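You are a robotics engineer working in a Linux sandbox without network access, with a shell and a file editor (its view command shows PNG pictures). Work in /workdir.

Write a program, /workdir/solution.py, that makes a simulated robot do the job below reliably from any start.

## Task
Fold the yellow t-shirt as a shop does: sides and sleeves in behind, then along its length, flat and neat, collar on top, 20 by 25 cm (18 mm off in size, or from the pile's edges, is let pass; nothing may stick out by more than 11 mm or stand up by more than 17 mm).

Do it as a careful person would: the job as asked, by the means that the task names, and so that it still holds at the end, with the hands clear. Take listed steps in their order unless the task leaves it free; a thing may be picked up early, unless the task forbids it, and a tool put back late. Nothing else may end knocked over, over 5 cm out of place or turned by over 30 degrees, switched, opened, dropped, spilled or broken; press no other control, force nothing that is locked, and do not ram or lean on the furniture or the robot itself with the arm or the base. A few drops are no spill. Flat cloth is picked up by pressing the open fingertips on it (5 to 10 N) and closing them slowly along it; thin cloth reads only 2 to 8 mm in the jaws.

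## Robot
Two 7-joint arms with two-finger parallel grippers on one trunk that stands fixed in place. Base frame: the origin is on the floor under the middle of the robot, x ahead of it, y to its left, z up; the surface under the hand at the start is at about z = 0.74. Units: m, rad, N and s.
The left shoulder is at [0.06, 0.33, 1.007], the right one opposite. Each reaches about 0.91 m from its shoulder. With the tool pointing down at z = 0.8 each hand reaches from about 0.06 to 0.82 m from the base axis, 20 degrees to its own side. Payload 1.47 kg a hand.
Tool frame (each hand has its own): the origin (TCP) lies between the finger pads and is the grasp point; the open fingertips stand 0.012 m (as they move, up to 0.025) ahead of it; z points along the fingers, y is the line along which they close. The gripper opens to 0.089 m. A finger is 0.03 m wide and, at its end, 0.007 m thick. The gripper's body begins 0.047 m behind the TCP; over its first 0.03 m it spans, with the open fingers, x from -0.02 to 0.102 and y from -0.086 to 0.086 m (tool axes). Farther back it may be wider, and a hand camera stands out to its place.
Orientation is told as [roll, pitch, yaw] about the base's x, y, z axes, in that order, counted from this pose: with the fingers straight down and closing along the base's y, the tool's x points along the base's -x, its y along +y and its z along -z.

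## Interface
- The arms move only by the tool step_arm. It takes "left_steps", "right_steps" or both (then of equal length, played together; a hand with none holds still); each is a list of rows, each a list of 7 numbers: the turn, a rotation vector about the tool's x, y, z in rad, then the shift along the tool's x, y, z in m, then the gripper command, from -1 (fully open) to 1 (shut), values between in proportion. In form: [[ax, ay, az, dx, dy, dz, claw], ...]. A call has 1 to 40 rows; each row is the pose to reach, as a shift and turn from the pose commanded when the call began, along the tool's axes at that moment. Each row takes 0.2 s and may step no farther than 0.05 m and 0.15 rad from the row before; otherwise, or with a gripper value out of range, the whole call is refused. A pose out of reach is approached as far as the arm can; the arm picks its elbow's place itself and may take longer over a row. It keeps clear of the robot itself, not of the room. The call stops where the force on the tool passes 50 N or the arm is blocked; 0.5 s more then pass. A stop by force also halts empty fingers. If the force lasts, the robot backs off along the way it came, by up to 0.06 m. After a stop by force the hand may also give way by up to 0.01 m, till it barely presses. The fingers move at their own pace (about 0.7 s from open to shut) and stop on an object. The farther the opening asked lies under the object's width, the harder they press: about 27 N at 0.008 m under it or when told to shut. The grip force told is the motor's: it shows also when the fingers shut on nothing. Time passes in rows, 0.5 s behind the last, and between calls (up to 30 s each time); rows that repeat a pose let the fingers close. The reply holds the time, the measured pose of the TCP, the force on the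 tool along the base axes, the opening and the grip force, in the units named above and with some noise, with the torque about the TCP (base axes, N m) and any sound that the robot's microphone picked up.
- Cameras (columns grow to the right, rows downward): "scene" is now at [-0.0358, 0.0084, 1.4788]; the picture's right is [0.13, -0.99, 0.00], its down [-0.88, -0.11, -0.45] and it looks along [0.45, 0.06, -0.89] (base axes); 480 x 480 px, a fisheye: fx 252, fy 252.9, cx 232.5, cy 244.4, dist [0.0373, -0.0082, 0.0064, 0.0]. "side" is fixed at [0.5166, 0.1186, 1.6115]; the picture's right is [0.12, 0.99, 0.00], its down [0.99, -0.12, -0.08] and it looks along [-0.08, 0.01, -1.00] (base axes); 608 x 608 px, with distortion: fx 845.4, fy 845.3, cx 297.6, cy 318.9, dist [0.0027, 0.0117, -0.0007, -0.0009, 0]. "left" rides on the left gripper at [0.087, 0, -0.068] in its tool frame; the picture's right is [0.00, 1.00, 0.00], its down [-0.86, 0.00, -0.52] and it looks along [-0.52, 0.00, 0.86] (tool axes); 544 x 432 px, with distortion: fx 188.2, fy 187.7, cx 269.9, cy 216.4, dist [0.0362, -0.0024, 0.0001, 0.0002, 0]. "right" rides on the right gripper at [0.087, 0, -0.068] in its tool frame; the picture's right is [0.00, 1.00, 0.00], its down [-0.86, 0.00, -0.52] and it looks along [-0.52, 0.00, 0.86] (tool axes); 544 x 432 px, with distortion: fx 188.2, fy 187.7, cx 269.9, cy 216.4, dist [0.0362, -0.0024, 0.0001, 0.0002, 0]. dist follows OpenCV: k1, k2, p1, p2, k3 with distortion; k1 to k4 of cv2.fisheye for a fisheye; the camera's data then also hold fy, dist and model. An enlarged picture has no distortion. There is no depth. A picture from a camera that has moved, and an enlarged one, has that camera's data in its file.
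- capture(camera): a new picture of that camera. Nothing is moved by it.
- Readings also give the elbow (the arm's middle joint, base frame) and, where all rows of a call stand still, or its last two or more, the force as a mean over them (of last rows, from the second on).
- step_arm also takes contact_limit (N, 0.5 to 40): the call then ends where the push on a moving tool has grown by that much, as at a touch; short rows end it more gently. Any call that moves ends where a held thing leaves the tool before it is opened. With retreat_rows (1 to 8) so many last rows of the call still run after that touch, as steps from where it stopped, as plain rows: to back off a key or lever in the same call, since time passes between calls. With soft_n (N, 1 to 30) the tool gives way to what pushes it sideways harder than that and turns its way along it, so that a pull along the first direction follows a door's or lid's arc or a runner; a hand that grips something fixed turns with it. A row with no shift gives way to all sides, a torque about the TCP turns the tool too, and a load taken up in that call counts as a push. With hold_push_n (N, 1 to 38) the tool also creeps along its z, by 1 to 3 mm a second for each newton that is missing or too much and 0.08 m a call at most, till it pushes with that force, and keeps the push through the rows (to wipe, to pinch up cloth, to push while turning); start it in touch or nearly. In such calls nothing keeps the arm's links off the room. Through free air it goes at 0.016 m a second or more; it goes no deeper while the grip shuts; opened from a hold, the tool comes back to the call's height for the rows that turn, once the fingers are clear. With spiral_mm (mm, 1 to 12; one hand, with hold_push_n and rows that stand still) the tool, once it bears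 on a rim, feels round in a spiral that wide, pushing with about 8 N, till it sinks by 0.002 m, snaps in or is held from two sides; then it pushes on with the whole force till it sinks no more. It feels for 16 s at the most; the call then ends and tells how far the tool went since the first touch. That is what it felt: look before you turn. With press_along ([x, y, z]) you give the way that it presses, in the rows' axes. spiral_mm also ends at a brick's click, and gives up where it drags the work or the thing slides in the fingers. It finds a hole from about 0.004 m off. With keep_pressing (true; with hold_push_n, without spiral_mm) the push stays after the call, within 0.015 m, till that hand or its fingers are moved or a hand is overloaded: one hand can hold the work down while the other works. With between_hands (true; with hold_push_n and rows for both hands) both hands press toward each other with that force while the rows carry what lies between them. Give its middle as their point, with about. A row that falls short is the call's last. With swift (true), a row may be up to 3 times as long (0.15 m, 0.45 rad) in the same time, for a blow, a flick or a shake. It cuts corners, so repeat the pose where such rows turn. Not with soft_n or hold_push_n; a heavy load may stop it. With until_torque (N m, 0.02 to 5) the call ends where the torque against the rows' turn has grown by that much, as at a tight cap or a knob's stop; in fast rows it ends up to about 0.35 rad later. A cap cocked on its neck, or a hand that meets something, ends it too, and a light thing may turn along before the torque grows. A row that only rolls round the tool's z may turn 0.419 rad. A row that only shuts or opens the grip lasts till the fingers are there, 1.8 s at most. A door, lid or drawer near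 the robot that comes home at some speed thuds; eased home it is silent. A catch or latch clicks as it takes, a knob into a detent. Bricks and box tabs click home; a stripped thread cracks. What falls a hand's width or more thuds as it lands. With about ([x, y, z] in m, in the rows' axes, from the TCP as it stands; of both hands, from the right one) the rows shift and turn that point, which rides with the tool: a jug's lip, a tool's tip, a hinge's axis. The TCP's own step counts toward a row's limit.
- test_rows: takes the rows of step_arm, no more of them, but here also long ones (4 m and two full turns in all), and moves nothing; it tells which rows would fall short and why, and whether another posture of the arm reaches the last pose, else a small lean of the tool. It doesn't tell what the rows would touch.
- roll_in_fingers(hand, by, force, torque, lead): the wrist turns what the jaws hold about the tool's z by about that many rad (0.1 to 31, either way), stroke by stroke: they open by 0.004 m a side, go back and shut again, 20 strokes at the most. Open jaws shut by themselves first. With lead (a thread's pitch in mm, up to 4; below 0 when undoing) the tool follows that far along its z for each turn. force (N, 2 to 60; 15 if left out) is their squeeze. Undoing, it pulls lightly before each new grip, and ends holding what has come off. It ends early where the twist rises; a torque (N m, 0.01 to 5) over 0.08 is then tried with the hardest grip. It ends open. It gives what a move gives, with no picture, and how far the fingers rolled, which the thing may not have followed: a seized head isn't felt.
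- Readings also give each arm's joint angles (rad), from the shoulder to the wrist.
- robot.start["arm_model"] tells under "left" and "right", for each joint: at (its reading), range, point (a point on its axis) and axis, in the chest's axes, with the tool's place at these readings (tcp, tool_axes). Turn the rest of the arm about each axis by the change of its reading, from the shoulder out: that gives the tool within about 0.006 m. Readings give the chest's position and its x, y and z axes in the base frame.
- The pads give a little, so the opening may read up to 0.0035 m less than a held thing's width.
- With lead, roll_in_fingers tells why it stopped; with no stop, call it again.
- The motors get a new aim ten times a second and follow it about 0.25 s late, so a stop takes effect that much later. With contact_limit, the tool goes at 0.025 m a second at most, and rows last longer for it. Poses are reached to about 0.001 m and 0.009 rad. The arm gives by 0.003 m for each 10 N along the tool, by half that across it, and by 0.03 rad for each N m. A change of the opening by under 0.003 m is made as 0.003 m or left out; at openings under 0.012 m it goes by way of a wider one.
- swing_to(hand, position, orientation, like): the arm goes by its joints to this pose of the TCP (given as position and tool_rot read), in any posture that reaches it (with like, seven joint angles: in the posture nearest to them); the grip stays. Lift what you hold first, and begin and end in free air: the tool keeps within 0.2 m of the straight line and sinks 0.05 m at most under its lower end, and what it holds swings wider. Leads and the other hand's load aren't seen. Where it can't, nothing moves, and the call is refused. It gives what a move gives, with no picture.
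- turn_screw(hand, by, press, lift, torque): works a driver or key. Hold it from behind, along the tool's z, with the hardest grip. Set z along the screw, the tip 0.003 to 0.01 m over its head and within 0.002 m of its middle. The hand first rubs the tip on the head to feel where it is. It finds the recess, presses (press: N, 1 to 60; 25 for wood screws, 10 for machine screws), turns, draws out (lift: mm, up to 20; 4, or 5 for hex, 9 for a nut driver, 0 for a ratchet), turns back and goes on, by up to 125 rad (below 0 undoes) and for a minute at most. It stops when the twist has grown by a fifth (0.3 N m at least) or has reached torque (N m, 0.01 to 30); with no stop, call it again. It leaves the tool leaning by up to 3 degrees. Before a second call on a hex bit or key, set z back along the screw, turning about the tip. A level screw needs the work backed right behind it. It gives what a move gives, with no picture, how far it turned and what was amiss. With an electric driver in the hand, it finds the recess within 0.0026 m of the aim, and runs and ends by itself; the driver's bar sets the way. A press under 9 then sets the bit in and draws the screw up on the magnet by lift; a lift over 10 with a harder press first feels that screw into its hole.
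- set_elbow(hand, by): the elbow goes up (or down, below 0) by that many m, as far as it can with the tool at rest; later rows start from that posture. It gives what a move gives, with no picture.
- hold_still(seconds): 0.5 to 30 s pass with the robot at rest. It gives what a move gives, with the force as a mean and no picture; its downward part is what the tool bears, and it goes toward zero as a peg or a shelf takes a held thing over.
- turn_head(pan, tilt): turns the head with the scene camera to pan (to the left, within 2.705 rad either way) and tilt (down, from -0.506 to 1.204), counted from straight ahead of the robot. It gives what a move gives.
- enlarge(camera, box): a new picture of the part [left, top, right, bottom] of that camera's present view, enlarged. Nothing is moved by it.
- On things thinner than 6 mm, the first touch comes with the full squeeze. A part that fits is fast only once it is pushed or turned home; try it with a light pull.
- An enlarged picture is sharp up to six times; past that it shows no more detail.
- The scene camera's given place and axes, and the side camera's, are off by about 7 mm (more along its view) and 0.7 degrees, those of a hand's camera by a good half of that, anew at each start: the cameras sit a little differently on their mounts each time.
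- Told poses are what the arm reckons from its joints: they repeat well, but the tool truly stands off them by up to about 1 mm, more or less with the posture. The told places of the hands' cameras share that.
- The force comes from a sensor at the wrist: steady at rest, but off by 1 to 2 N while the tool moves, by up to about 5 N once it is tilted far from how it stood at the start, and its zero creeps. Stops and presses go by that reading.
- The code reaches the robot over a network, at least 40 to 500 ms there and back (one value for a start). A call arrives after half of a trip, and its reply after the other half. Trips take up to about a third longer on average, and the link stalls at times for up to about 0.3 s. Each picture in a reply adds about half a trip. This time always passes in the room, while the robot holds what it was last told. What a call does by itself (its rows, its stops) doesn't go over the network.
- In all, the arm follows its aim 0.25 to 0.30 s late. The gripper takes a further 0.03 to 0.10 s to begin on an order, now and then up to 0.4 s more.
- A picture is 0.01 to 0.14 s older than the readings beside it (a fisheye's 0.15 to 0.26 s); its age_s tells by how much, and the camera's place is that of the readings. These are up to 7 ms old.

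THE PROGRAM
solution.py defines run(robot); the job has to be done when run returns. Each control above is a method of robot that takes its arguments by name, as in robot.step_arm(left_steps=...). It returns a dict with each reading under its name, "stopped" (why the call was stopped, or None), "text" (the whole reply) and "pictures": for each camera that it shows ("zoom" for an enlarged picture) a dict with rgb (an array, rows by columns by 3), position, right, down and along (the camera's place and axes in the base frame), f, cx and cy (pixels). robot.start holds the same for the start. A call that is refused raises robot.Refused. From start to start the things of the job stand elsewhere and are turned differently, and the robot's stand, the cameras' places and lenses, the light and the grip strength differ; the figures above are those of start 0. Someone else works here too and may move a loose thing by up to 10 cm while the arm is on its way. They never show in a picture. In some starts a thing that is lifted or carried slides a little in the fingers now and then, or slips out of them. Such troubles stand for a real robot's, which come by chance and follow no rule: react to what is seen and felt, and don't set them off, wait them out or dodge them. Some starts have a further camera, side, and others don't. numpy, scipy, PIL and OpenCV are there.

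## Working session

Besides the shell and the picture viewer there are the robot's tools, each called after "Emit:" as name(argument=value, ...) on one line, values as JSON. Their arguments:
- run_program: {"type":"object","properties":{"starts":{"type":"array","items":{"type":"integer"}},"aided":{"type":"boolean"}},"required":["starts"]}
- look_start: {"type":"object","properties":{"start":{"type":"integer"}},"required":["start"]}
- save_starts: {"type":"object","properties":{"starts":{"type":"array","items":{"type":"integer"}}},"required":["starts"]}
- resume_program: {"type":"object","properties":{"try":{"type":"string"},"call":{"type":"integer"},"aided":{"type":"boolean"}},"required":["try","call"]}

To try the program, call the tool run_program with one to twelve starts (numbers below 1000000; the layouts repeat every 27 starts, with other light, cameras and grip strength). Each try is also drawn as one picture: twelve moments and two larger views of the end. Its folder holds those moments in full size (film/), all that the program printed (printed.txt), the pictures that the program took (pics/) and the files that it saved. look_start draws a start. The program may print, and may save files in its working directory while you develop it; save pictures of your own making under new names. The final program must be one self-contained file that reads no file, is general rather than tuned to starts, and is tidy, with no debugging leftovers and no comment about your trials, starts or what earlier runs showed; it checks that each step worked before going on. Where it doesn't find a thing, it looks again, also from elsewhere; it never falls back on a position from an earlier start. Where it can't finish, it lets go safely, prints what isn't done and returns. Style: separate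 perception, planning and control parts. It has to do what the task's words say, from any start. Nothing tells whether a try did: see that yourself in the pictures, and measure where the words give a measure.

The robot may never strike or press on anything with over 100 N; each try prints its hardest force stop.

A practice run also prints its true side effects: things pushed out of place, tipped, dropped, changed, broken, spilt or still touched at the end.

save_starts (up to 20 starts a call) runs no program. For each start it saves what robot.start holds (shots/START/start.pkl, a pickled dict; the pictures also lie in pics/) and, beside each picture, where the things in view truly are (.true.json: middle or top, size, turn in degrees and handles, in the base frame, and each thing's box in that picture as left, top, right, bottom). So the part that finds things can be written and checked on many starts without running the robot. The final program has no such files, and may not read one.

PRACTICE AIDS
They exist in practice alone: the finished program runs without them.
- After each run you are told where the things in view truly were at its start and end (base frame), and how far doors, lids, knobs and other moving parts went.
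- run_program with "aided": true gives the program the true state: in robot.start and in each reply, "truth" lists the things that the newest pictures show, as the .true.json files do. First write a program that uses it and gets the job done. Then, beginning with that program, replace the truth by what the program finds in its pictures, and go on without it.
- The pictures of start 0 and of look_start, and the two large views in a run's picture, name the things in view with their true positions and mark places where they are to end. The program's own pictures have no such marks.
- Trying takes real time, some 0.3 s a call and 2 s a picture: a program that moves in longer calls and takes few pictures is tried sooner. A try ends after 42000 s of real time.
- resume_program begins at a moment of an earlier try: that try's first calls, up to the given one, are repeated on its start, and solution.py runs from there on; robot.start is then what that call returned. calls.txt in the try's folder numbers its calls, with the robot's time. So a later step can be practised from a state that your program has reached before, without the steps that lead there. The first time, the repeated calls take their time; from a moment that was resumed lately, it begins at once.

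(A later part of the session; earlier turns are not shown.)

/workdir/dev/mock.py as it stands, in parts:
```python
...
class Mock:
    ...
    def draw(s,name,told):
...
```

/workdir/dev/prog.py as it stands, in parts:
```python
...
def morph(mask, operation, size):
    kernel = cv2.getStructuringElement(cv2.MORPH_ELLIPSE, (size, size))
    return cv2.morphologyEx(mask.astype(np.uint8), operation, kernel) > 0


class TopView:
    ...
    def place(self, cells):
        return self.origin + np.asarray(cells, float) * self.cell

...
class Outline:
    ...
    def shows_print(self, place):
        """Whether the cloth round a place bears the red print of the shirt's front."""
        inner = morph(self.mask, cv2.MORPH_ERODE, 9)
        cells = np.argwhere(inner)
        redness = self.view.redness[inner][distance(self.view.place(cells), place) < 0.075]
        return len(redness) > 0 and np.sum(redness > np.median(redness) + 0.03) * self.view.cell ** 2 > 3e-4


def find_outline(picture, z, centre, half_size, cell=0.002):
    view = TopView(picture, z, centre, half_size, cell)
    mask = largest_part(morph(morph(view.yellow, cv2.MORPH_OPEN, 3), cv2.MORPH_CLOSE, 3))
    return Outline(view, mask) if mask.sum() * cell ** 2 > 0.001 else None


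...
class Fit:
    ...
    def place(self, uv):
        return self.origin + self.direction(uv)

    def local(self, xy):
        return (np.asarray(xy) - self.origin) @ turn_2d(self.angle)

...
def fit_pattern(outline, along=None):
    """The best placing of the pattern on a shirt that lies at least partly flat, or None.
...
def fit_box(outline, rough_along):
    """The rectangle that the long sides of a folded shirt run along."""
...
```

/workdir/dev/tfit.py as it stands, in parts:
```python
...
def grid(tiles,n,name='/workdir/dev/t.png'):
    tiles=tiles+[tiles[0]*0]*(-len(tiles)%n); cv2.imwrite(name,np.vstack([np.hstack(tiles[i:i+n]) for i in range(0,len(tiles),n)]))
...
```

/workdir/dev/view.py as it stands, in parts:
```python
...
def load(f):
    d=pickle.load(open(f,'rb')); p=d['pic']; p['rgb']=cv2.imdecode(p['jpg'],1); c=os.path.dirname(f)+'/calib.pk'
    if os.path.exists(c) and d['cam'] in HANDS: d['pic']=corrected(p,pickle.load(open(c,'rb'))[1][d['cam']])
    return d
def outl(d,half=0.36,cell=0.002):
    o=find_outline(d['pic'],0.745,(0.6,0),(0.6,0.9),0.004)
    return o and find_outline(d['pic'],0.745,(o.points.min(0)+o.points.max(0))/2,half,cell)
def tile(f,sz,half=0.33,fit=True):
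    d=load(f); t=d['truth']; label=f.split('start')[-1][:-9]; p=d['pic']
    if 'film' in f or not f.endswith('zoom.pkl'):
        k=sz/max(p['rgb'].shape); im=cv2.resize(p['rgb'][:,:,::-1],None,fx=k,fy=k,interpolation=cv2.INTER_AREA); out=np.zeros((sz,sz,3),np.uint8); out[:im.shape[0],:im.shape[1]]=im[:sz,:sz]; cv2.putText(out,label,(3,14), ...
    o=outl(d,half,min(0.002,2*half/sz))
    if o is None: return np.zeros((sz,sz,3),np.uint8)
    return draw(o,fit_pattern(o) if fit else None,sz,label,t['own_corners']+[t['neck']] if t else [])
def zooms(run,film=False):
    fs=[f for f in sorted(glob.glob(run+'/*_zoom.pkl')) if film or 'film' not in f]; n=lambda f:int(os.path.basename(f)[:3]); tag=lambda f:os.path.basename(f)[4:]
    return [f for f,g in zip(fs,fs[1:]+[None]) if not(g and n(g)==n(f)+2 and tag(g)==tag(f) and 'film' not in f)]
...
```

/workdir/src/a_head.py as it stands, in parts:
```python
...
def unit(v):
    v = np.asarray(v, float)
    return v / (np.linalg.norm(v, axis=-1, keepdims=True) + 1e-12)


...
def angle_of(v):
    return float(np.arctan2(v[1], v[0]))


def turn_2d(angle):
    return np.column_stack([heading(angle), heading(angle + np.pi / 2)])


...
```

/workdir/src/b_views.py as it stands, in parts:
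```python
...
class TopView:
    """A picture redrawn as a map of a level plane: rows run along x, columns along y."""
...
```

View /workdir/dev/t.png

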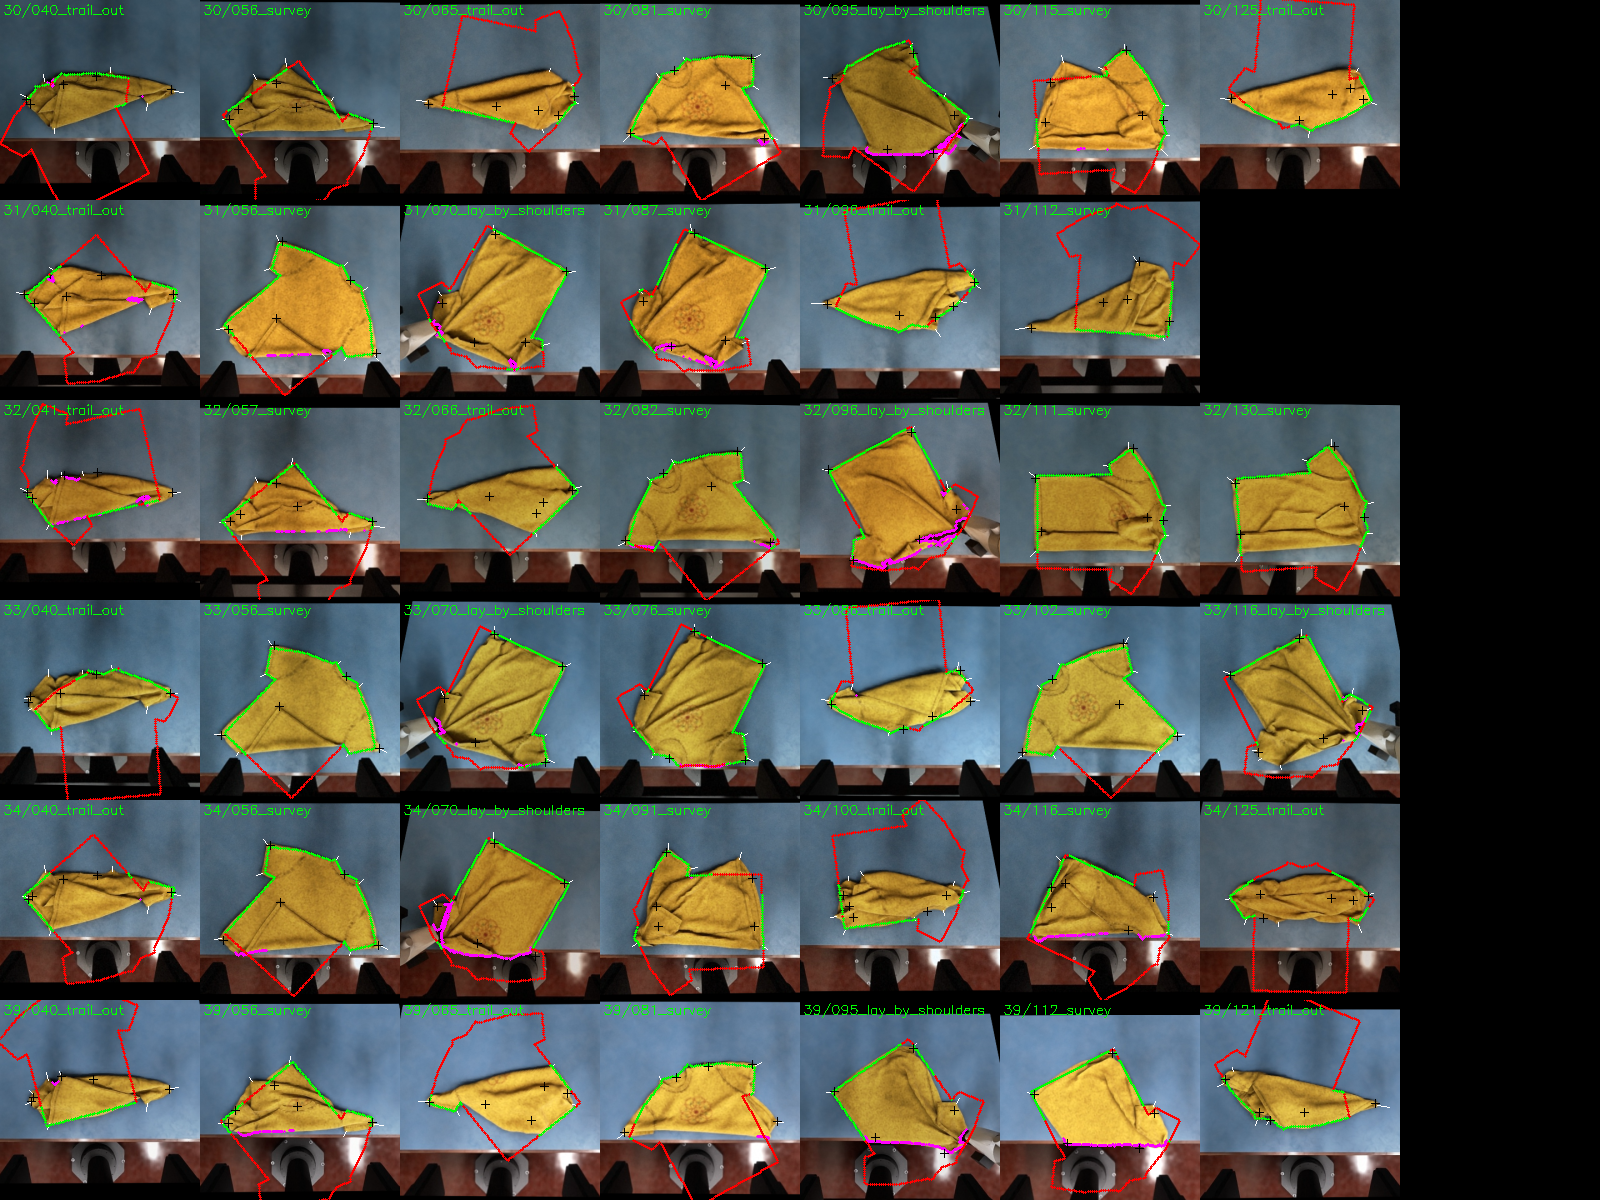

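```bash
cd /workdir/dev; for k in 24 25 26 33; do grep -o "t[0-9.]* w[0-9]*" ../runs/009_start$k/log.txt | tail -1; done; ls ../runs/009_start33 | tr '\n' ' ' | cut -c1-1100; echo; sed -n '/^lay_by_shoulders/,/^let_go/p' ../runs/009_start33/log.txt | grep -v TEXT | head -24 | cut -c1-260; python view.py 400 4 009 33,24,27 '^0(6[3-9]|70)_' 0.36 nofit
```

```text
t266.4 w6076
t235.4 w6471
t236.9 w6200
t235.4 w6413
004_prepare_scene.pkl 006_prepare_scene.pkl 011_prepare_left.pkl 012_prepare_right.pkl 014_prepare_left.pkl 015_prepare_right.pkl 017_prepare_left.pkl 018_prepare_right.pkl 020_prepare_left.pkl 021_prepare_right.pkl 023_prepare_left.pkl 024_prepare_right.pkl 026_prepare_left.pkl 027_prepare_right.pkl 029_survey_scene.pkl 031_survey_zoom.pkl 033_take_left.pkl 037_trail_out_film_zoom.pkl 040_trail_out_zoom.pkl 042_take_left.pkl 043_take_right.pkl 047_hang_and_lay_film_zoom.pkl 051_hang_and_lay_film_zoom.pkl 054_survey_scene.pkl 056_survey_zoom.pkl 058_take_left.pkl 059_take_right.pkl 063_hang_and_lay_film_zoom.pkl 067_hang_and_lay_film_zoom.pkl 070_lay_by_shoulders_zoom.pkl 074_survey_scene.pkl 076_survey_zoom.pkl 078_take_right.pkl 083_trail_out_film_zoom.pkl 086_trail_out_zoom.pkl 088_take_left.pkl 089_take_right.pkl 093_hang_and_lay_film_zoom.pkl 097_hang_and_lay_film_zoom.pkl 100_survey_scene.pkl 102_survey_zoom.pkl 104_take_left.pkl 105_take_right.pkl 109_hang_and_lay_film_zoom.pkl 113_hang_and_lay_film_zoom.pkl 116_lay_by_shoulders_zoom.pkl 118_take_left.pkl 128_hang_and_lay_film

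lay_by_shoulders t 89.9 [[0.515, 0.095, 0.746], [0.411, 0.302, 0.742], [0.734, 0.114, 0.75], [0.364, -0.265, 0.75]] [0.622, -0.147, 0.742] top 0.763 open 0.78
take t 89.9 [[0.515, 0.095, 0.746], [0.411, 0.302, 0.742], [0.734, 0.114, 0.75], [0.364, -0.265, 0.75]] [0.622, -0.147, 0.742] top 0.763 open 0.78
   grips {'left': ([0.701, -0.013], [0.72, -0.69]), 'right': ([0.507, -0.224], [0.72, -0.69])}
  [57] step_arm t93.5 w1707 |l [0.687, -0.017, 0.85] F[-0.7, -0.2, -0.1] o0.0448 q[0.6, 1.0, 0.0, 1.0, -0.6, 1.2, 1.5] |r [0.508, -0.222, 0.848] F[-0.2, 0.3, -0.3] o0.0448 q[0.6, 0.2, -0.4, 2.2, 0.3, 0.9, -0.8] 
  [60] step_arm t95.4 w1743 |l [0.69, -0.019, 0.77] F[-0.1, -0.5, 7.0] o0.0451 q[0.7, 1.1, 0.0, 1.0, -0.7, 1.1, 1.5] |r [0.512, -0.226, 0.765] F[0.4, -3.3, 8.4] o0.0459 q[0.6, 0.4, -0.4, 2.2, 0.4, 0.7, -0.9] 
  [61] step_arm t97.2 w1856 |l [0.676, -0.002, 0.77] F[-0.1, -1.9, 5.8] o0.0037 q[0.6, 1.0, -0.0, 1.2, -0.7, 1.0, 1.6] |r [0.496, -0.209, 0.766] F[1.8, -0.9, 7.2] o0.0022 q[0.6, 0.4, -0.4, 2.2, 0.4, 0.7, -0.9] 
hang_and_lay t 97.2 [[0.515, 0.094, 0.747], [0.411, 0.302, 0.742], [0.734, 0.114, 0.75], [0.364, -0.265, 0.749]] [0.604, -0.132, 0.757] top 0.763 open 0.74
  [62] step_arm t101.8 w2074 |l [0.763, 0.005, 1.233] F[-0.8, -0.3, -0.2] o0.0033 q[0.2, 0.5, 0.3, 1.1, -0.2, 0.6, 1.1] |r [0.657, -0.259, 1.242] F[-0.1, 1.4, 1.5] o0.0022 q[0.6, 0.3, -0.6, 1.1, 0.2, 1.4, -0.8] 
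  [64] step_arm t103.4 w2148 |l [0.766, 0.013, 1.234] F[-1.1, -1.7, -0.1] o0.0037 q[0.2, 0.5, 0.3, 1.1, -0.2, 0.6, 1.1] |r [0.652, -0.267, 1.241] F[0.2, 2.6, 1.6] o0.0022 q[0.6, 0.3, -0.6, 1.1, 0.2, 1.4, -0.8] stopped in row 4 (left hand): the force on the too
  [65] step_arm t104.4 w2187 |l [0.763, 0.006, 1.233] F[-0.6, -0.4, 0.0] o0.0033 q[0.2, 0.5, 0.3, 1.1, -0.2, 0.6, 1.1] |r [0.656, -0.261, 1.241] F[-0.4, 1.6, 1.5] o0.0022 q[0.6, 0.3, -0.6, 1.1, 0.2, 1.4, -0.8] 
  [66] step_arm t108.5 w2390 |l [0.426, 0.309, 0.783] F[0.3, 0.1, 0.2] o0.0037 q[-0.1, 0.0, 0.1, 2.6, -0.0, 0.5, 0.6] |r [0.316, 0.052, 0.781] F[0.4, -0.1, 0.1] o0.0022 q[1.2, 0.3, -0.2, 2.3, 0.1, 0.6, 0.1] 
  [68] step_arm t110.7 w2513 |r [0.3, 0.064, 0.886] F[-0.3, 0.3, 0.1] o0.0396 q[1.2, 0.1, -0.2, 2.2, 0.0, 0.9, 0.2] 
  [69] step_arm t113.0 w2610 |r [0.465, 0.028, 1.166] F[-0.3, 1.0, 1.4] o0.0884 q[1.0, 0.1, -0.2, 1.5, -0.2, 1.4, 0.8] 
Setback: the shirt did not spread out
let_go t 113.0 [[0.645, -0.138, 0.744], [0.76, 0.106, 0.742], [0.53, 0.286, 0.741], [0.297, -0.078, 0.741]] [0.371, 0.176, 0.762] top 0.8 open 0.76
lay_by_shoulders t 177.5 [[0.524, -0.083, 0.742], [0.409, -0.291, 0.742], [0.742, -0.097, 0.745], [0.349, 0.266, 0.746]] [0.613, 0.158, 0.742] top 0.763 open 0.77
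take t 177.5 [[0.524, -0.083, 0.742], [0.409, -0.291, 0.742], [0.742, -0.097, 0.745], [0.349, 0.266, 0.746]] [0.613, 0.158, 0.742] top 0.763 open 0.77
   grips {'left': ([0.494, 0.228], [0.7, 0.72]), 'right': ([0.703, 0.033], [0.7, 0.72])}
  [103] step_arm t181.1 w4405 |l [0.493, 0.228, 0.849] F[0.2, 0.3, 0.1] o0.0451 q[0.3, 0.1, -0.1, 2.2, 0.2, 0.9, -0.7] |r [0.688, 0.038, 0.853] F[0.2, 0.3, 2.4] o0.0448 q[0.9, 1.0, -0.5, 1.0, -0.1, 1.0, 1.1] 
  [106] step_arm t182.9 w4434 |l [0.498, 0.233, 0.765] F[0.0, 3.6, 7.8] o0.0459 q[0.2, 0.3, -0.1, 2.3, 0.2, 0.6, -0.8] |r [0.69, 0.039, 0.771] F[0.9, 0.9, 8.3] o0.0451 q[0.9, 1.2, -0.5, 1.0, -0.0, 0.9, 1.1] 
  [107] step_arm t184.8 w4514 |l [0.482, 0.216, 0.766] F[1.9, 0.8, 5.1] o0.0037 q[0.3, 0.3, -0.0, 2.3, 0.2, 0.6, -0.7] |r [0.68, 0.019, 0.77] F[-0.6, 1.6, 5.9] o0.0030 q[0.9, 1.1, -0.5, 1.2, -0.1, 0.9, 1.1] 
hang_and_lay t 184.8 [[0.523, -0.083, 0.743], [0.409, -0.291, 0.742], [0.742, -0.097, 0.745], [0.351, 0.268, 0.746]] [0.601, 0.132, 0.747] top 0.771 open 0.72
  [108] step_arm t189.4 w4722 |l [0.656, 0.26, 1.243] F[-0.1, -0.4, 0.0] o0.0019 q[0.2, 0.3, -0.1, 1.1, 0.0, 1.4, -0.8] |r [0.764, -0.004, 1.235] F[-1.2, 3.9, 2.5] o0.0030 q[0.6, 0.5, -0.3, 1.0, 0.3, 0.7, 0.8] 
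  [110] step_arm t191.0 w4789 |l [0.653, 0.268, 1.243] F[0.6, -2.2, 0.6] o0.0019 q[0.2, 0.2, -0.1, 1.1, 0.0, 1.4, -0.8] |r [0.768, -0.013, 1.235] F[-1.7, 5.5, 2.7] o0.0030 q[0.6, 0.5, -0.3, 1.0, 0.3, 0.7, 0.8] stopped in row 4 (left hand): the force on the too
```

View /workdir/dev/t.png

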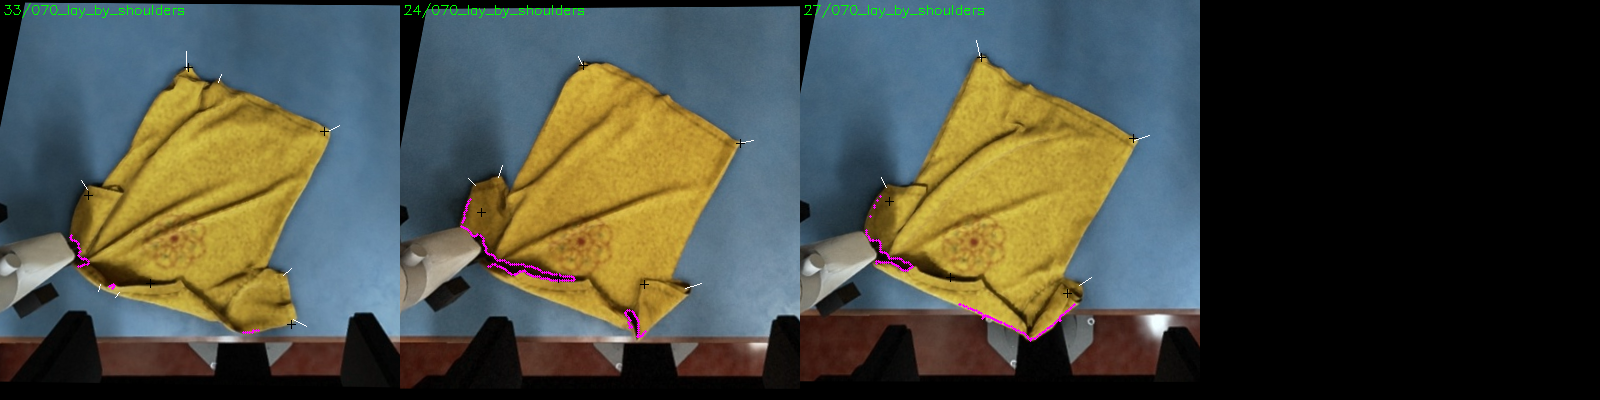

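```bash
cd /workdir/dev; ls ../runs/009_start24 | grep -E "^(09|1)" | tr '\n' ' '; cat > t2.py <<'EOF'
from view import *
R='/workdir/runs/009_start'
T=[tile(R+'24/091_survey_zoom.pkl',520,0.26,False),tile(R+'24/104_survey_zoom.pkl',520,0.26,False),tile(R+'24/117_survey_zoom.pkl',520,0.17,False)]
T+=[tile(f,520) for f in sorted(glob.glob(R+'24/*low_film_zoom.pkl'))]+[tile(R+'28/126_survey_zoom.pkl',520,0.26,False),tile(R+'32/130_survey_zoom.pkl',520,0.26,False)]
grid(T,3)
for f in (R+'24/091_survey_zoom.pkl',R+'28/126_survey_zoom.pkl',R+'32/130_survey_zoom.pkl',R+'32/111_survey_zoom.pkl',R+'28/110_survey_zoom.pkl'):
    d=load(f); o=outl(d); ft=fit_pattern(o); L=ft.local(o.points)*[-ft.far_side,1]
    print(f[-24:],[L[(abs(L[:,1]-v)<0.01),0].max().round(3) for v in (0.05,0.1,0.2,0.3,0.4,0.44)],ft.matched.mean().round(2),'print',o.shows_print(ft.place(PRINT_MIDDLE)),np.round(ft.local(np.array(d['truth']['own_corners'])[:,:2])*[-ft.far_side,1],3).tolist())
o=outl(load(R+'24/104_survey_zoom.pkl')); print(fit_box(o,np.array([0,-1.])))
EOF
python t2.py
```

```text
091_survey_zoom.pkl 093_take_left.pkl 094_take_right.pkl 098_fold_second_side_film_zoom.pkl 102_survey_scene.pkl 104_survey_zoom.pkl 106_take_left.pkl 107_take_right.pkl 111_fold_length_film_zoom.pkl 115_survey_scene.pkl 117_survey_zoom.pkl 119_end_film_scene.pkl 120_end_film_zoom.pkl 122_stereo_film_zoom.pkl 124_stereo_film_zoom.pkl 126_low_film_zoom.pkl 134_pressed_film_zoom.pkl 136_pressed_film_zoom.pkl rt24/091_survey_zoom.pkl [np.float64(0.11), np.float64(0.094), np.float64(0.091), np.float64(0.086), np.float64(0.085), np.float64(0.083)] 0.57 print False [[-0.162, 0.469], [0.01, 0.456], [-0.026, 0.072], [-0.268, 0.097]]
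rt28/126_survey_zoom.pkl [np.float64(0.1), np.float64(0.1), np.float64(0.103), np.float64(0.106), np.float64(0.102), np.float64(0.102)] 0.63 print False [[0.047, 0.46], [-0.137, 0.467], [-0.25, 0.107], [-0.035, 0.082]]
rt32/130_survey_zoom.pkl [np.float64(0.1), np.float64(0.096), np.float64(0.099), np.float64(0.098), np.float64(0.098), np.float64(0.1)] 0.63 print True [[0.036, 0.462], [-0.15, 0.465], [-0.257, 0.103], [-0.04, 0.082]]
rt32/111_survey_zoom.pkl [np.float64(0.106), np.float64(0.102), np.float64(0.1), np.float64(0.101), np.float64(0.103), np.float64(0.103)] 0.64 print True [[-0.157, 0.469], [0.033, 0.45], [-0.015, 0.066], [-0.263, 0.115]]
rt28/110_survey_zoom.pkl [np.float64(0.108), np.float64(0.099), np.float64(0.095), np.float64(0.089), np.float64(0.084), np.float64(0.081)] 0.62 print True [[-0.154, 0.467], [-0.003, 0.441], [-0.001, 0.052], [-0.263, 0.118]]
Box(centre=array([0.4686961 , 0.10176441]), along=array([-0.05113791, -0.9986916 ]), width=np.float64(0.19769520222409812), length=np.float64(0.46766415917198795), stick_out=np.float64(0.010424825375702523))
```

View /workdir/dev/t.png

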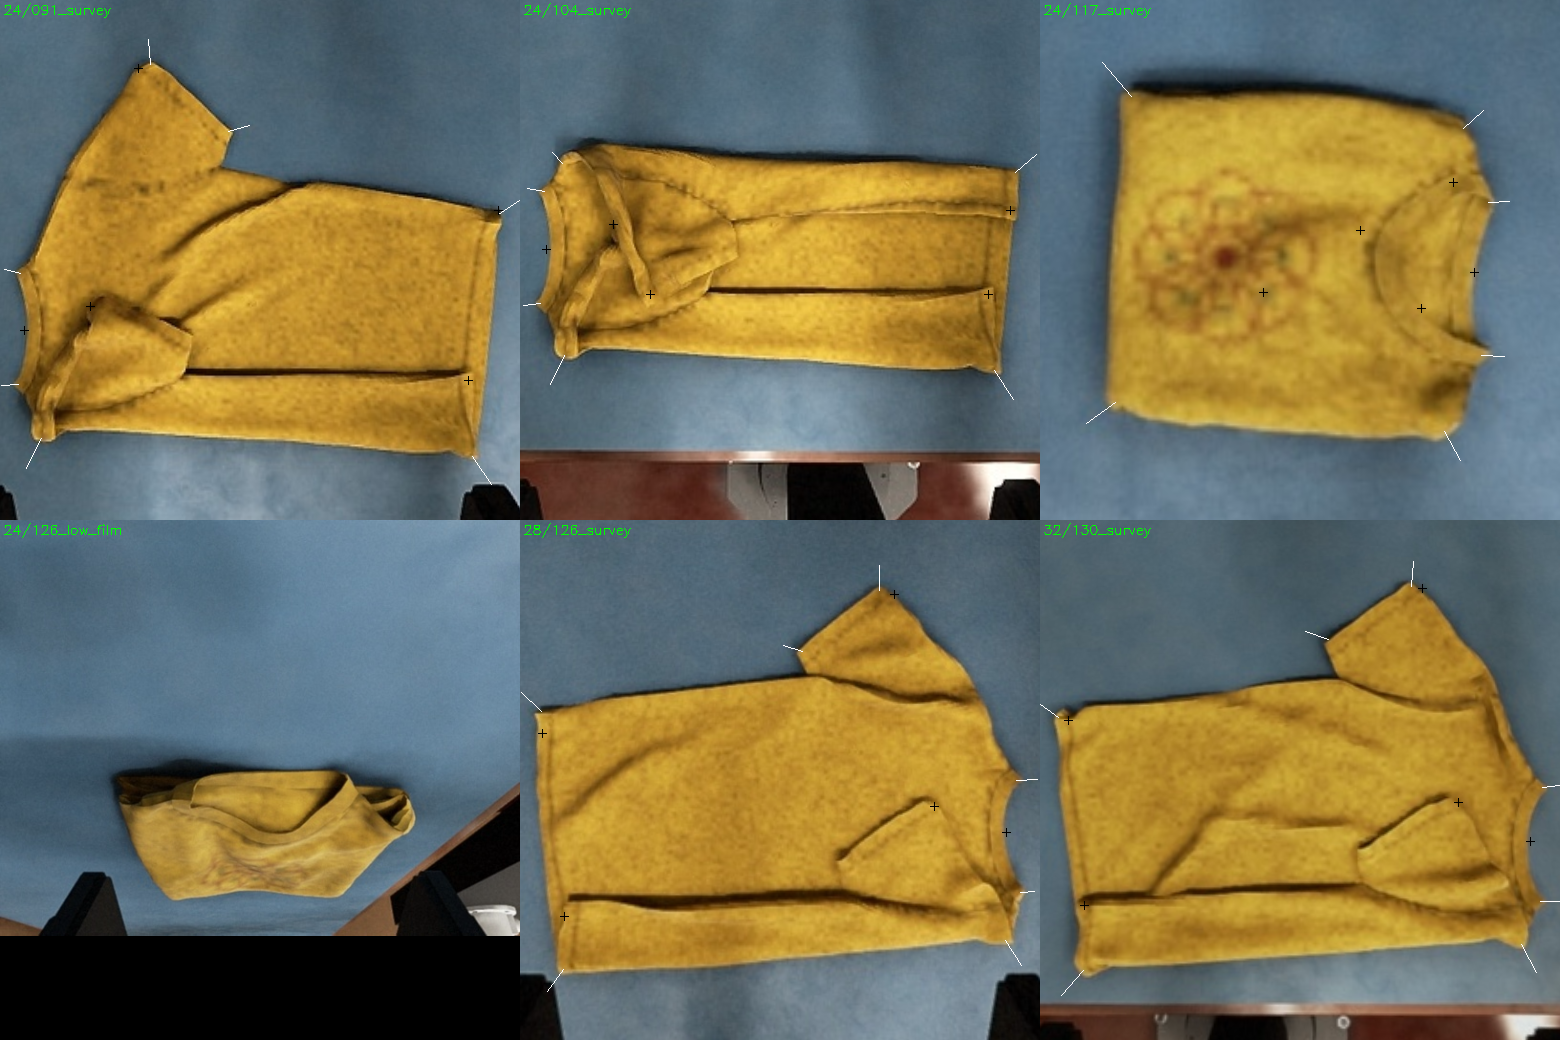

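```bash
cd /workdir/dev; grep "^END" ../runs/009_start24/log.txt; grep -n -A22 "^class TopView" ../src/b_views.py; cat > t3.py <<'EOF'
from view import *
out=[]
for f in sorted(glob.glob('/workdir/runs/00[569]_start*/*_zoom.pkl')):
    if 'film' in f or 'trail' in f or 'survey' not in f: continue
    d=load(f); o=outl(d)
    if o is None or o.area<0.085: continue
    ft=fit_pattern(o)
    if ft is None or ft.matched.mean()<0.42: continue
    L=ft.local(np.array(d['truth']['own_corners'])[:,:2]); s=L[3,0]-L[2,0]
    if abs(s)<0.12: continue
    c=ft.place(PRINT_MIDDLE); v=TopView(d['pic'],0.745,c,0.09,0.002)
    out.append(dict(f=f[14:-16],up=s>0,rgb=v.rgb,red=v.redness,yel=v.yellow,old=o.shows_print(c)))
pickle.dump(out,open('faces.pk','wb')); print(len(out),[(o['f'],o['up']) for o in out if o['up']!=o['old']])
T=[]
for o in sorted(out,key=lambda o:o['up']):
    r=np.clip((o['red']-np.median(o['red'][o['yel']]))*2000+60,0,255).astype(np.uint8)*o['yel']
    T.append(np.vstack([o['rgb'][:,:,::-1],np.dstack([r]*3)]))
grid(T,18)
EOF
python t3.py
```

```text
END 266.4 {'name': 'yellow t-shirt', 'centre': [0.459, -0.016, 0.752], 'corners': [[0.37, 0.098, 0.749], [0.359, -0.126, 0.761], [0.556, -0.135, 0.743], [0.566, 0.09, 0.758]], 'top_z': 0.781, 'own_corners': [[0.513, -0.126, 0.754], [0.43, -0.106, 0.746], [0.481, -0.066, 0.751], [0.441, -0.003, 0.745]], 'lies_open': 0.28, 'neck': [0.455, -0.14, 0.743]}
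52:class TopView:
53-    """A picture redrawn as a map of a level plane: rows run along x, columns along y."""
54-
55-    def __init__(self, picture, z, centre, half_size, cell=0.002):
56-        self.cell = cell
57-        self.origin = np.asarray(centre[:2], float) - half_size
58-        rows, columns = np.broadcast_to(2 * np.asarray(half_size) / cell, 2).astype(int)
59-        xy = self.place(np.moveaxis(np.indices((rows, columns)), 0, -1))
60-        pixels = project(picture, np.dstack([xy, np.full((rows, columns), z)])).astype(np.float32)
61-        self.rgb = cv2.remap(picture["rgb"], pixels, None, cv2.INTER_LINEAR)
62-        smooth = cv2.GaussianBlur(self.rgb.astype(np.float32), (0, 0), 0.8)
63-        red, green, blue = np.moveaxis(smooth, -1, 0)
64-        total = red + green + blue + 20
65-        self.yellow = ((green - blue) / total > 0.17) & (green > 0.55 * red) & (total > 100)
66-        # Shade turns the cloth redder as well as darker; the second term takes that out.
67-        self.redness = (red - green) / (red + green + 10) + 0.13 * np.log(red + 10)
68-        self.blueness = (blue - red) / total
69-        self.mat = (self.blueness > 0.04) & (total > 130)
70-
71-    def place(self, cells):
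72-        return self.origin + np.asarray(cells, float) * self.cell
73-
74-    def sample(self, layer, points):
81 [('005_start1/096', np.True_), ('005_start10/133', np.True_), ('005_start8/096', np.True_), ('006_start16/085', np.True_), ('009_start32/130', np.False_)]
```

View /workdir/dev/t.png

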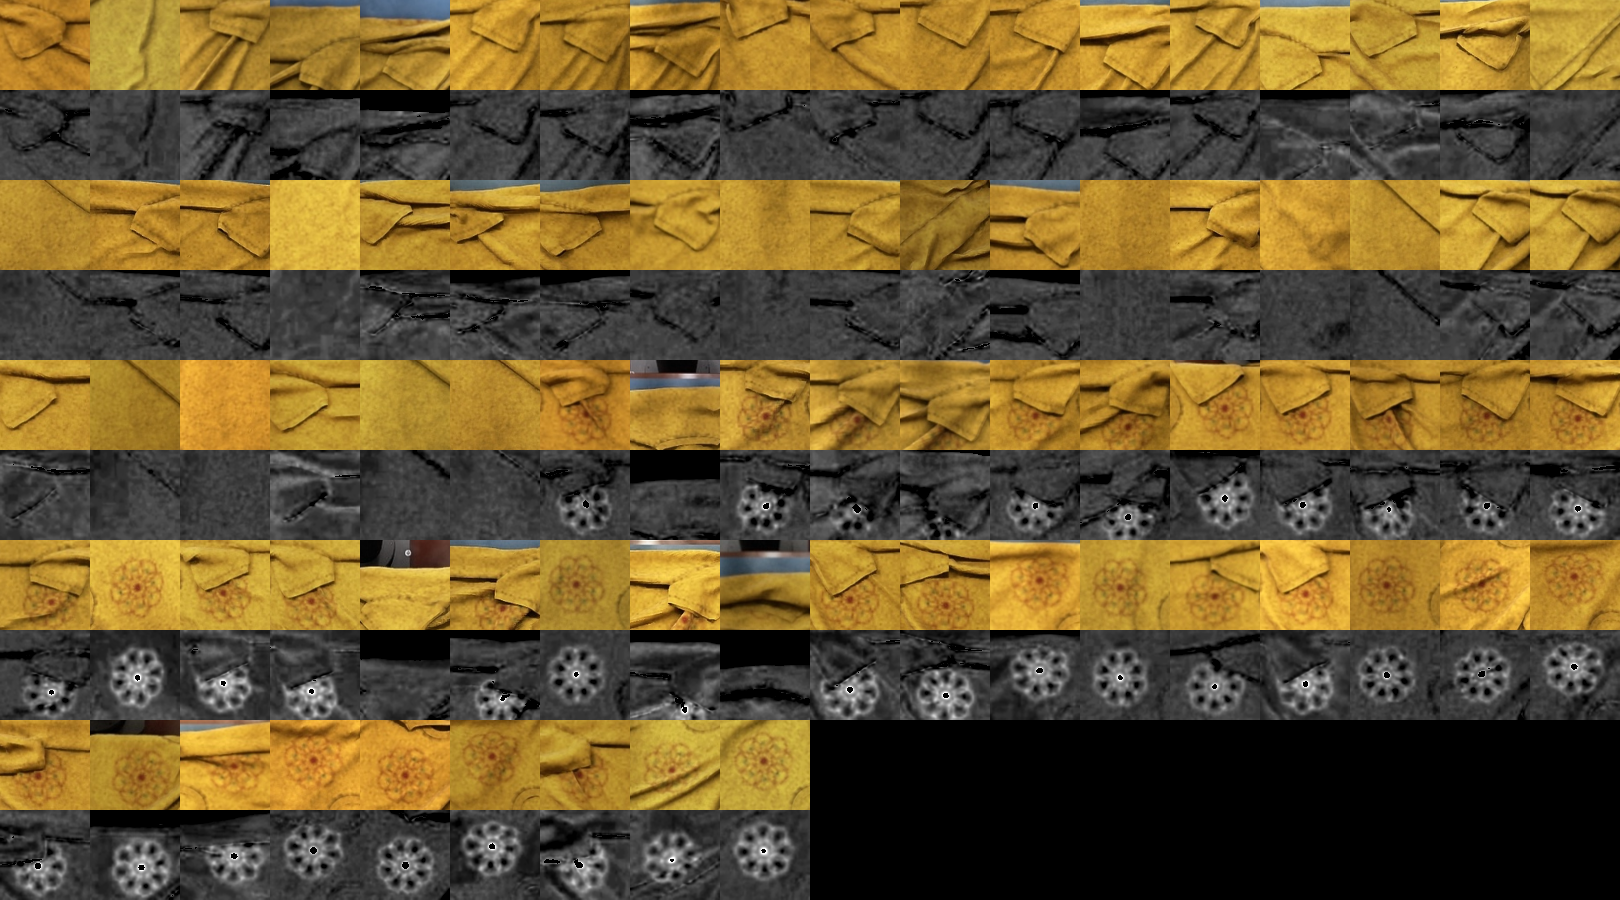

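```bash
cd /workdir/dev; cat > t4.py <<'EOF'
from view import *
F=pickle.load(open('faces.pk','rb'))
for th in (0.03,0.045,0.06,0.08):
    a={True:[],False:[]}
    for o in F:
        m=morph(morph(o['yel'],cv2.MORPH_CLOSE,11),cv2.MORPH_ERODE,9)&(np.hypot(*(np.indices(o['yel'].shape)-45))<37); r=o['red'][m]
        a[bool(o['up'])].append(int((r>np.median(r)+th).sum()))
    print(th,'down max',sorted(a[False])[-4:],'up min',sorted(a[True])[:9])
T=[]
for f in ['009_start24/091_survey','009_start24/104_survey','009_start24/117_survey']+[zooms(f'/workdir/runs/006_start{k}')[i][14:-9] for k in (21,23) for i in (-2,-1)]+['009_start24/056_survey']:
    d=load('/workdir/runs/'+f+'_zoom.pkl'); t=d['truth']; C=np.array(t['corners']); pile=t['lies_open']<0.36
    o=find_outline(d['pic'],0.758 if pile else 0.745,np.array(t['centre'][:2]),0.17 if pile else 0.33,0.001 if pile else 0.0015)
    T.append(draw(o,None,440,f,[C[i,:2]+(C[(i+1)%4,:2]-C[i,:2])*s for i in range(4) for s in (0,.25,.5,.75)]))
    e=unit(C[1,:2]-C[0,:2]); L=(o.points-C[0,:2])@turn_2d(angle_of(e)); LC=(C[:,:2]-C[0,:2])@turn_2d(angle_of(e))
    print(f,'truth',np.ptp(LC,axis=0).round(3),'outline beyond',(LC.min(0)-L.min(0)).round(3),(L.max(0)-LC.max(0)).round(3),'top',t['top_z'],C[:,2])
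grid(T,4)
EOF
python t4.py
```

```text
0.03 down max [12, 23, 41, 205] up min [0, 0, 9, 14, 221, 226, 228, 233, 258]
0.045 down max [3, 10, 12, 17] up min [0, 0, 0, 2, 55, 56, 57, 62, 63]
0.06 down max [0, 0, 2, 3] up min [0, 0, 0, 0, 31, 33, 33, 40, 41]
0.08 down max [0, 0, 0, 0] up min [0, 0, 0, 0, 17, 19, 25, 28, 28]
009_start24/091_survey truth [0.446 0.37 ] outline beyond [0.027 0.005] [0.    0.004] top 0.772 [0.751 0.742 0.744 0.747]
009_start24/104_survey truth [0.454 0.204] outline beyond [0.017 0.005] [0.001 0.004] top 0.79 [0.752 0.742 0.743 0.753]
009_start24/117_survey truth [0.224 0.198] outline beyond [-0.    0.01] [0.013 0.008] top 0.781 [0.753 0.761 0.743 0.762]
006_start21/103_survey truth [0.468 0.202] outline beyond [0.011 0.002] [-0.003  0.011] top 0.78 [0.761 0.752 0.743 0.745]
006_start21/114_survey truth [0.226 0.207] outline beyond [ 0.004 -0.001] [-0.    0.01] top 0.794 [0.749 0.752 0.742 0.759]
006_start23/115_survey truth [0.215 0.47 ] outline beyond [-0.004  0.009] [0.024 0.002] top 0.782 [0.748 0.742 0.751 0.743]
006_start23/126_survey truth [0.227 0.204] outline beyond [-0.003  0.006] [ 0.014 -0.002] top 0.8 [0.76  0.752 0.743 0.763]
009_start24/056_survey truth [0.432 0.441] outline beyond [0.002 0.094] [0.001 0.004] top 0.765 [0.747 0.746 0.749 0.742]
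```

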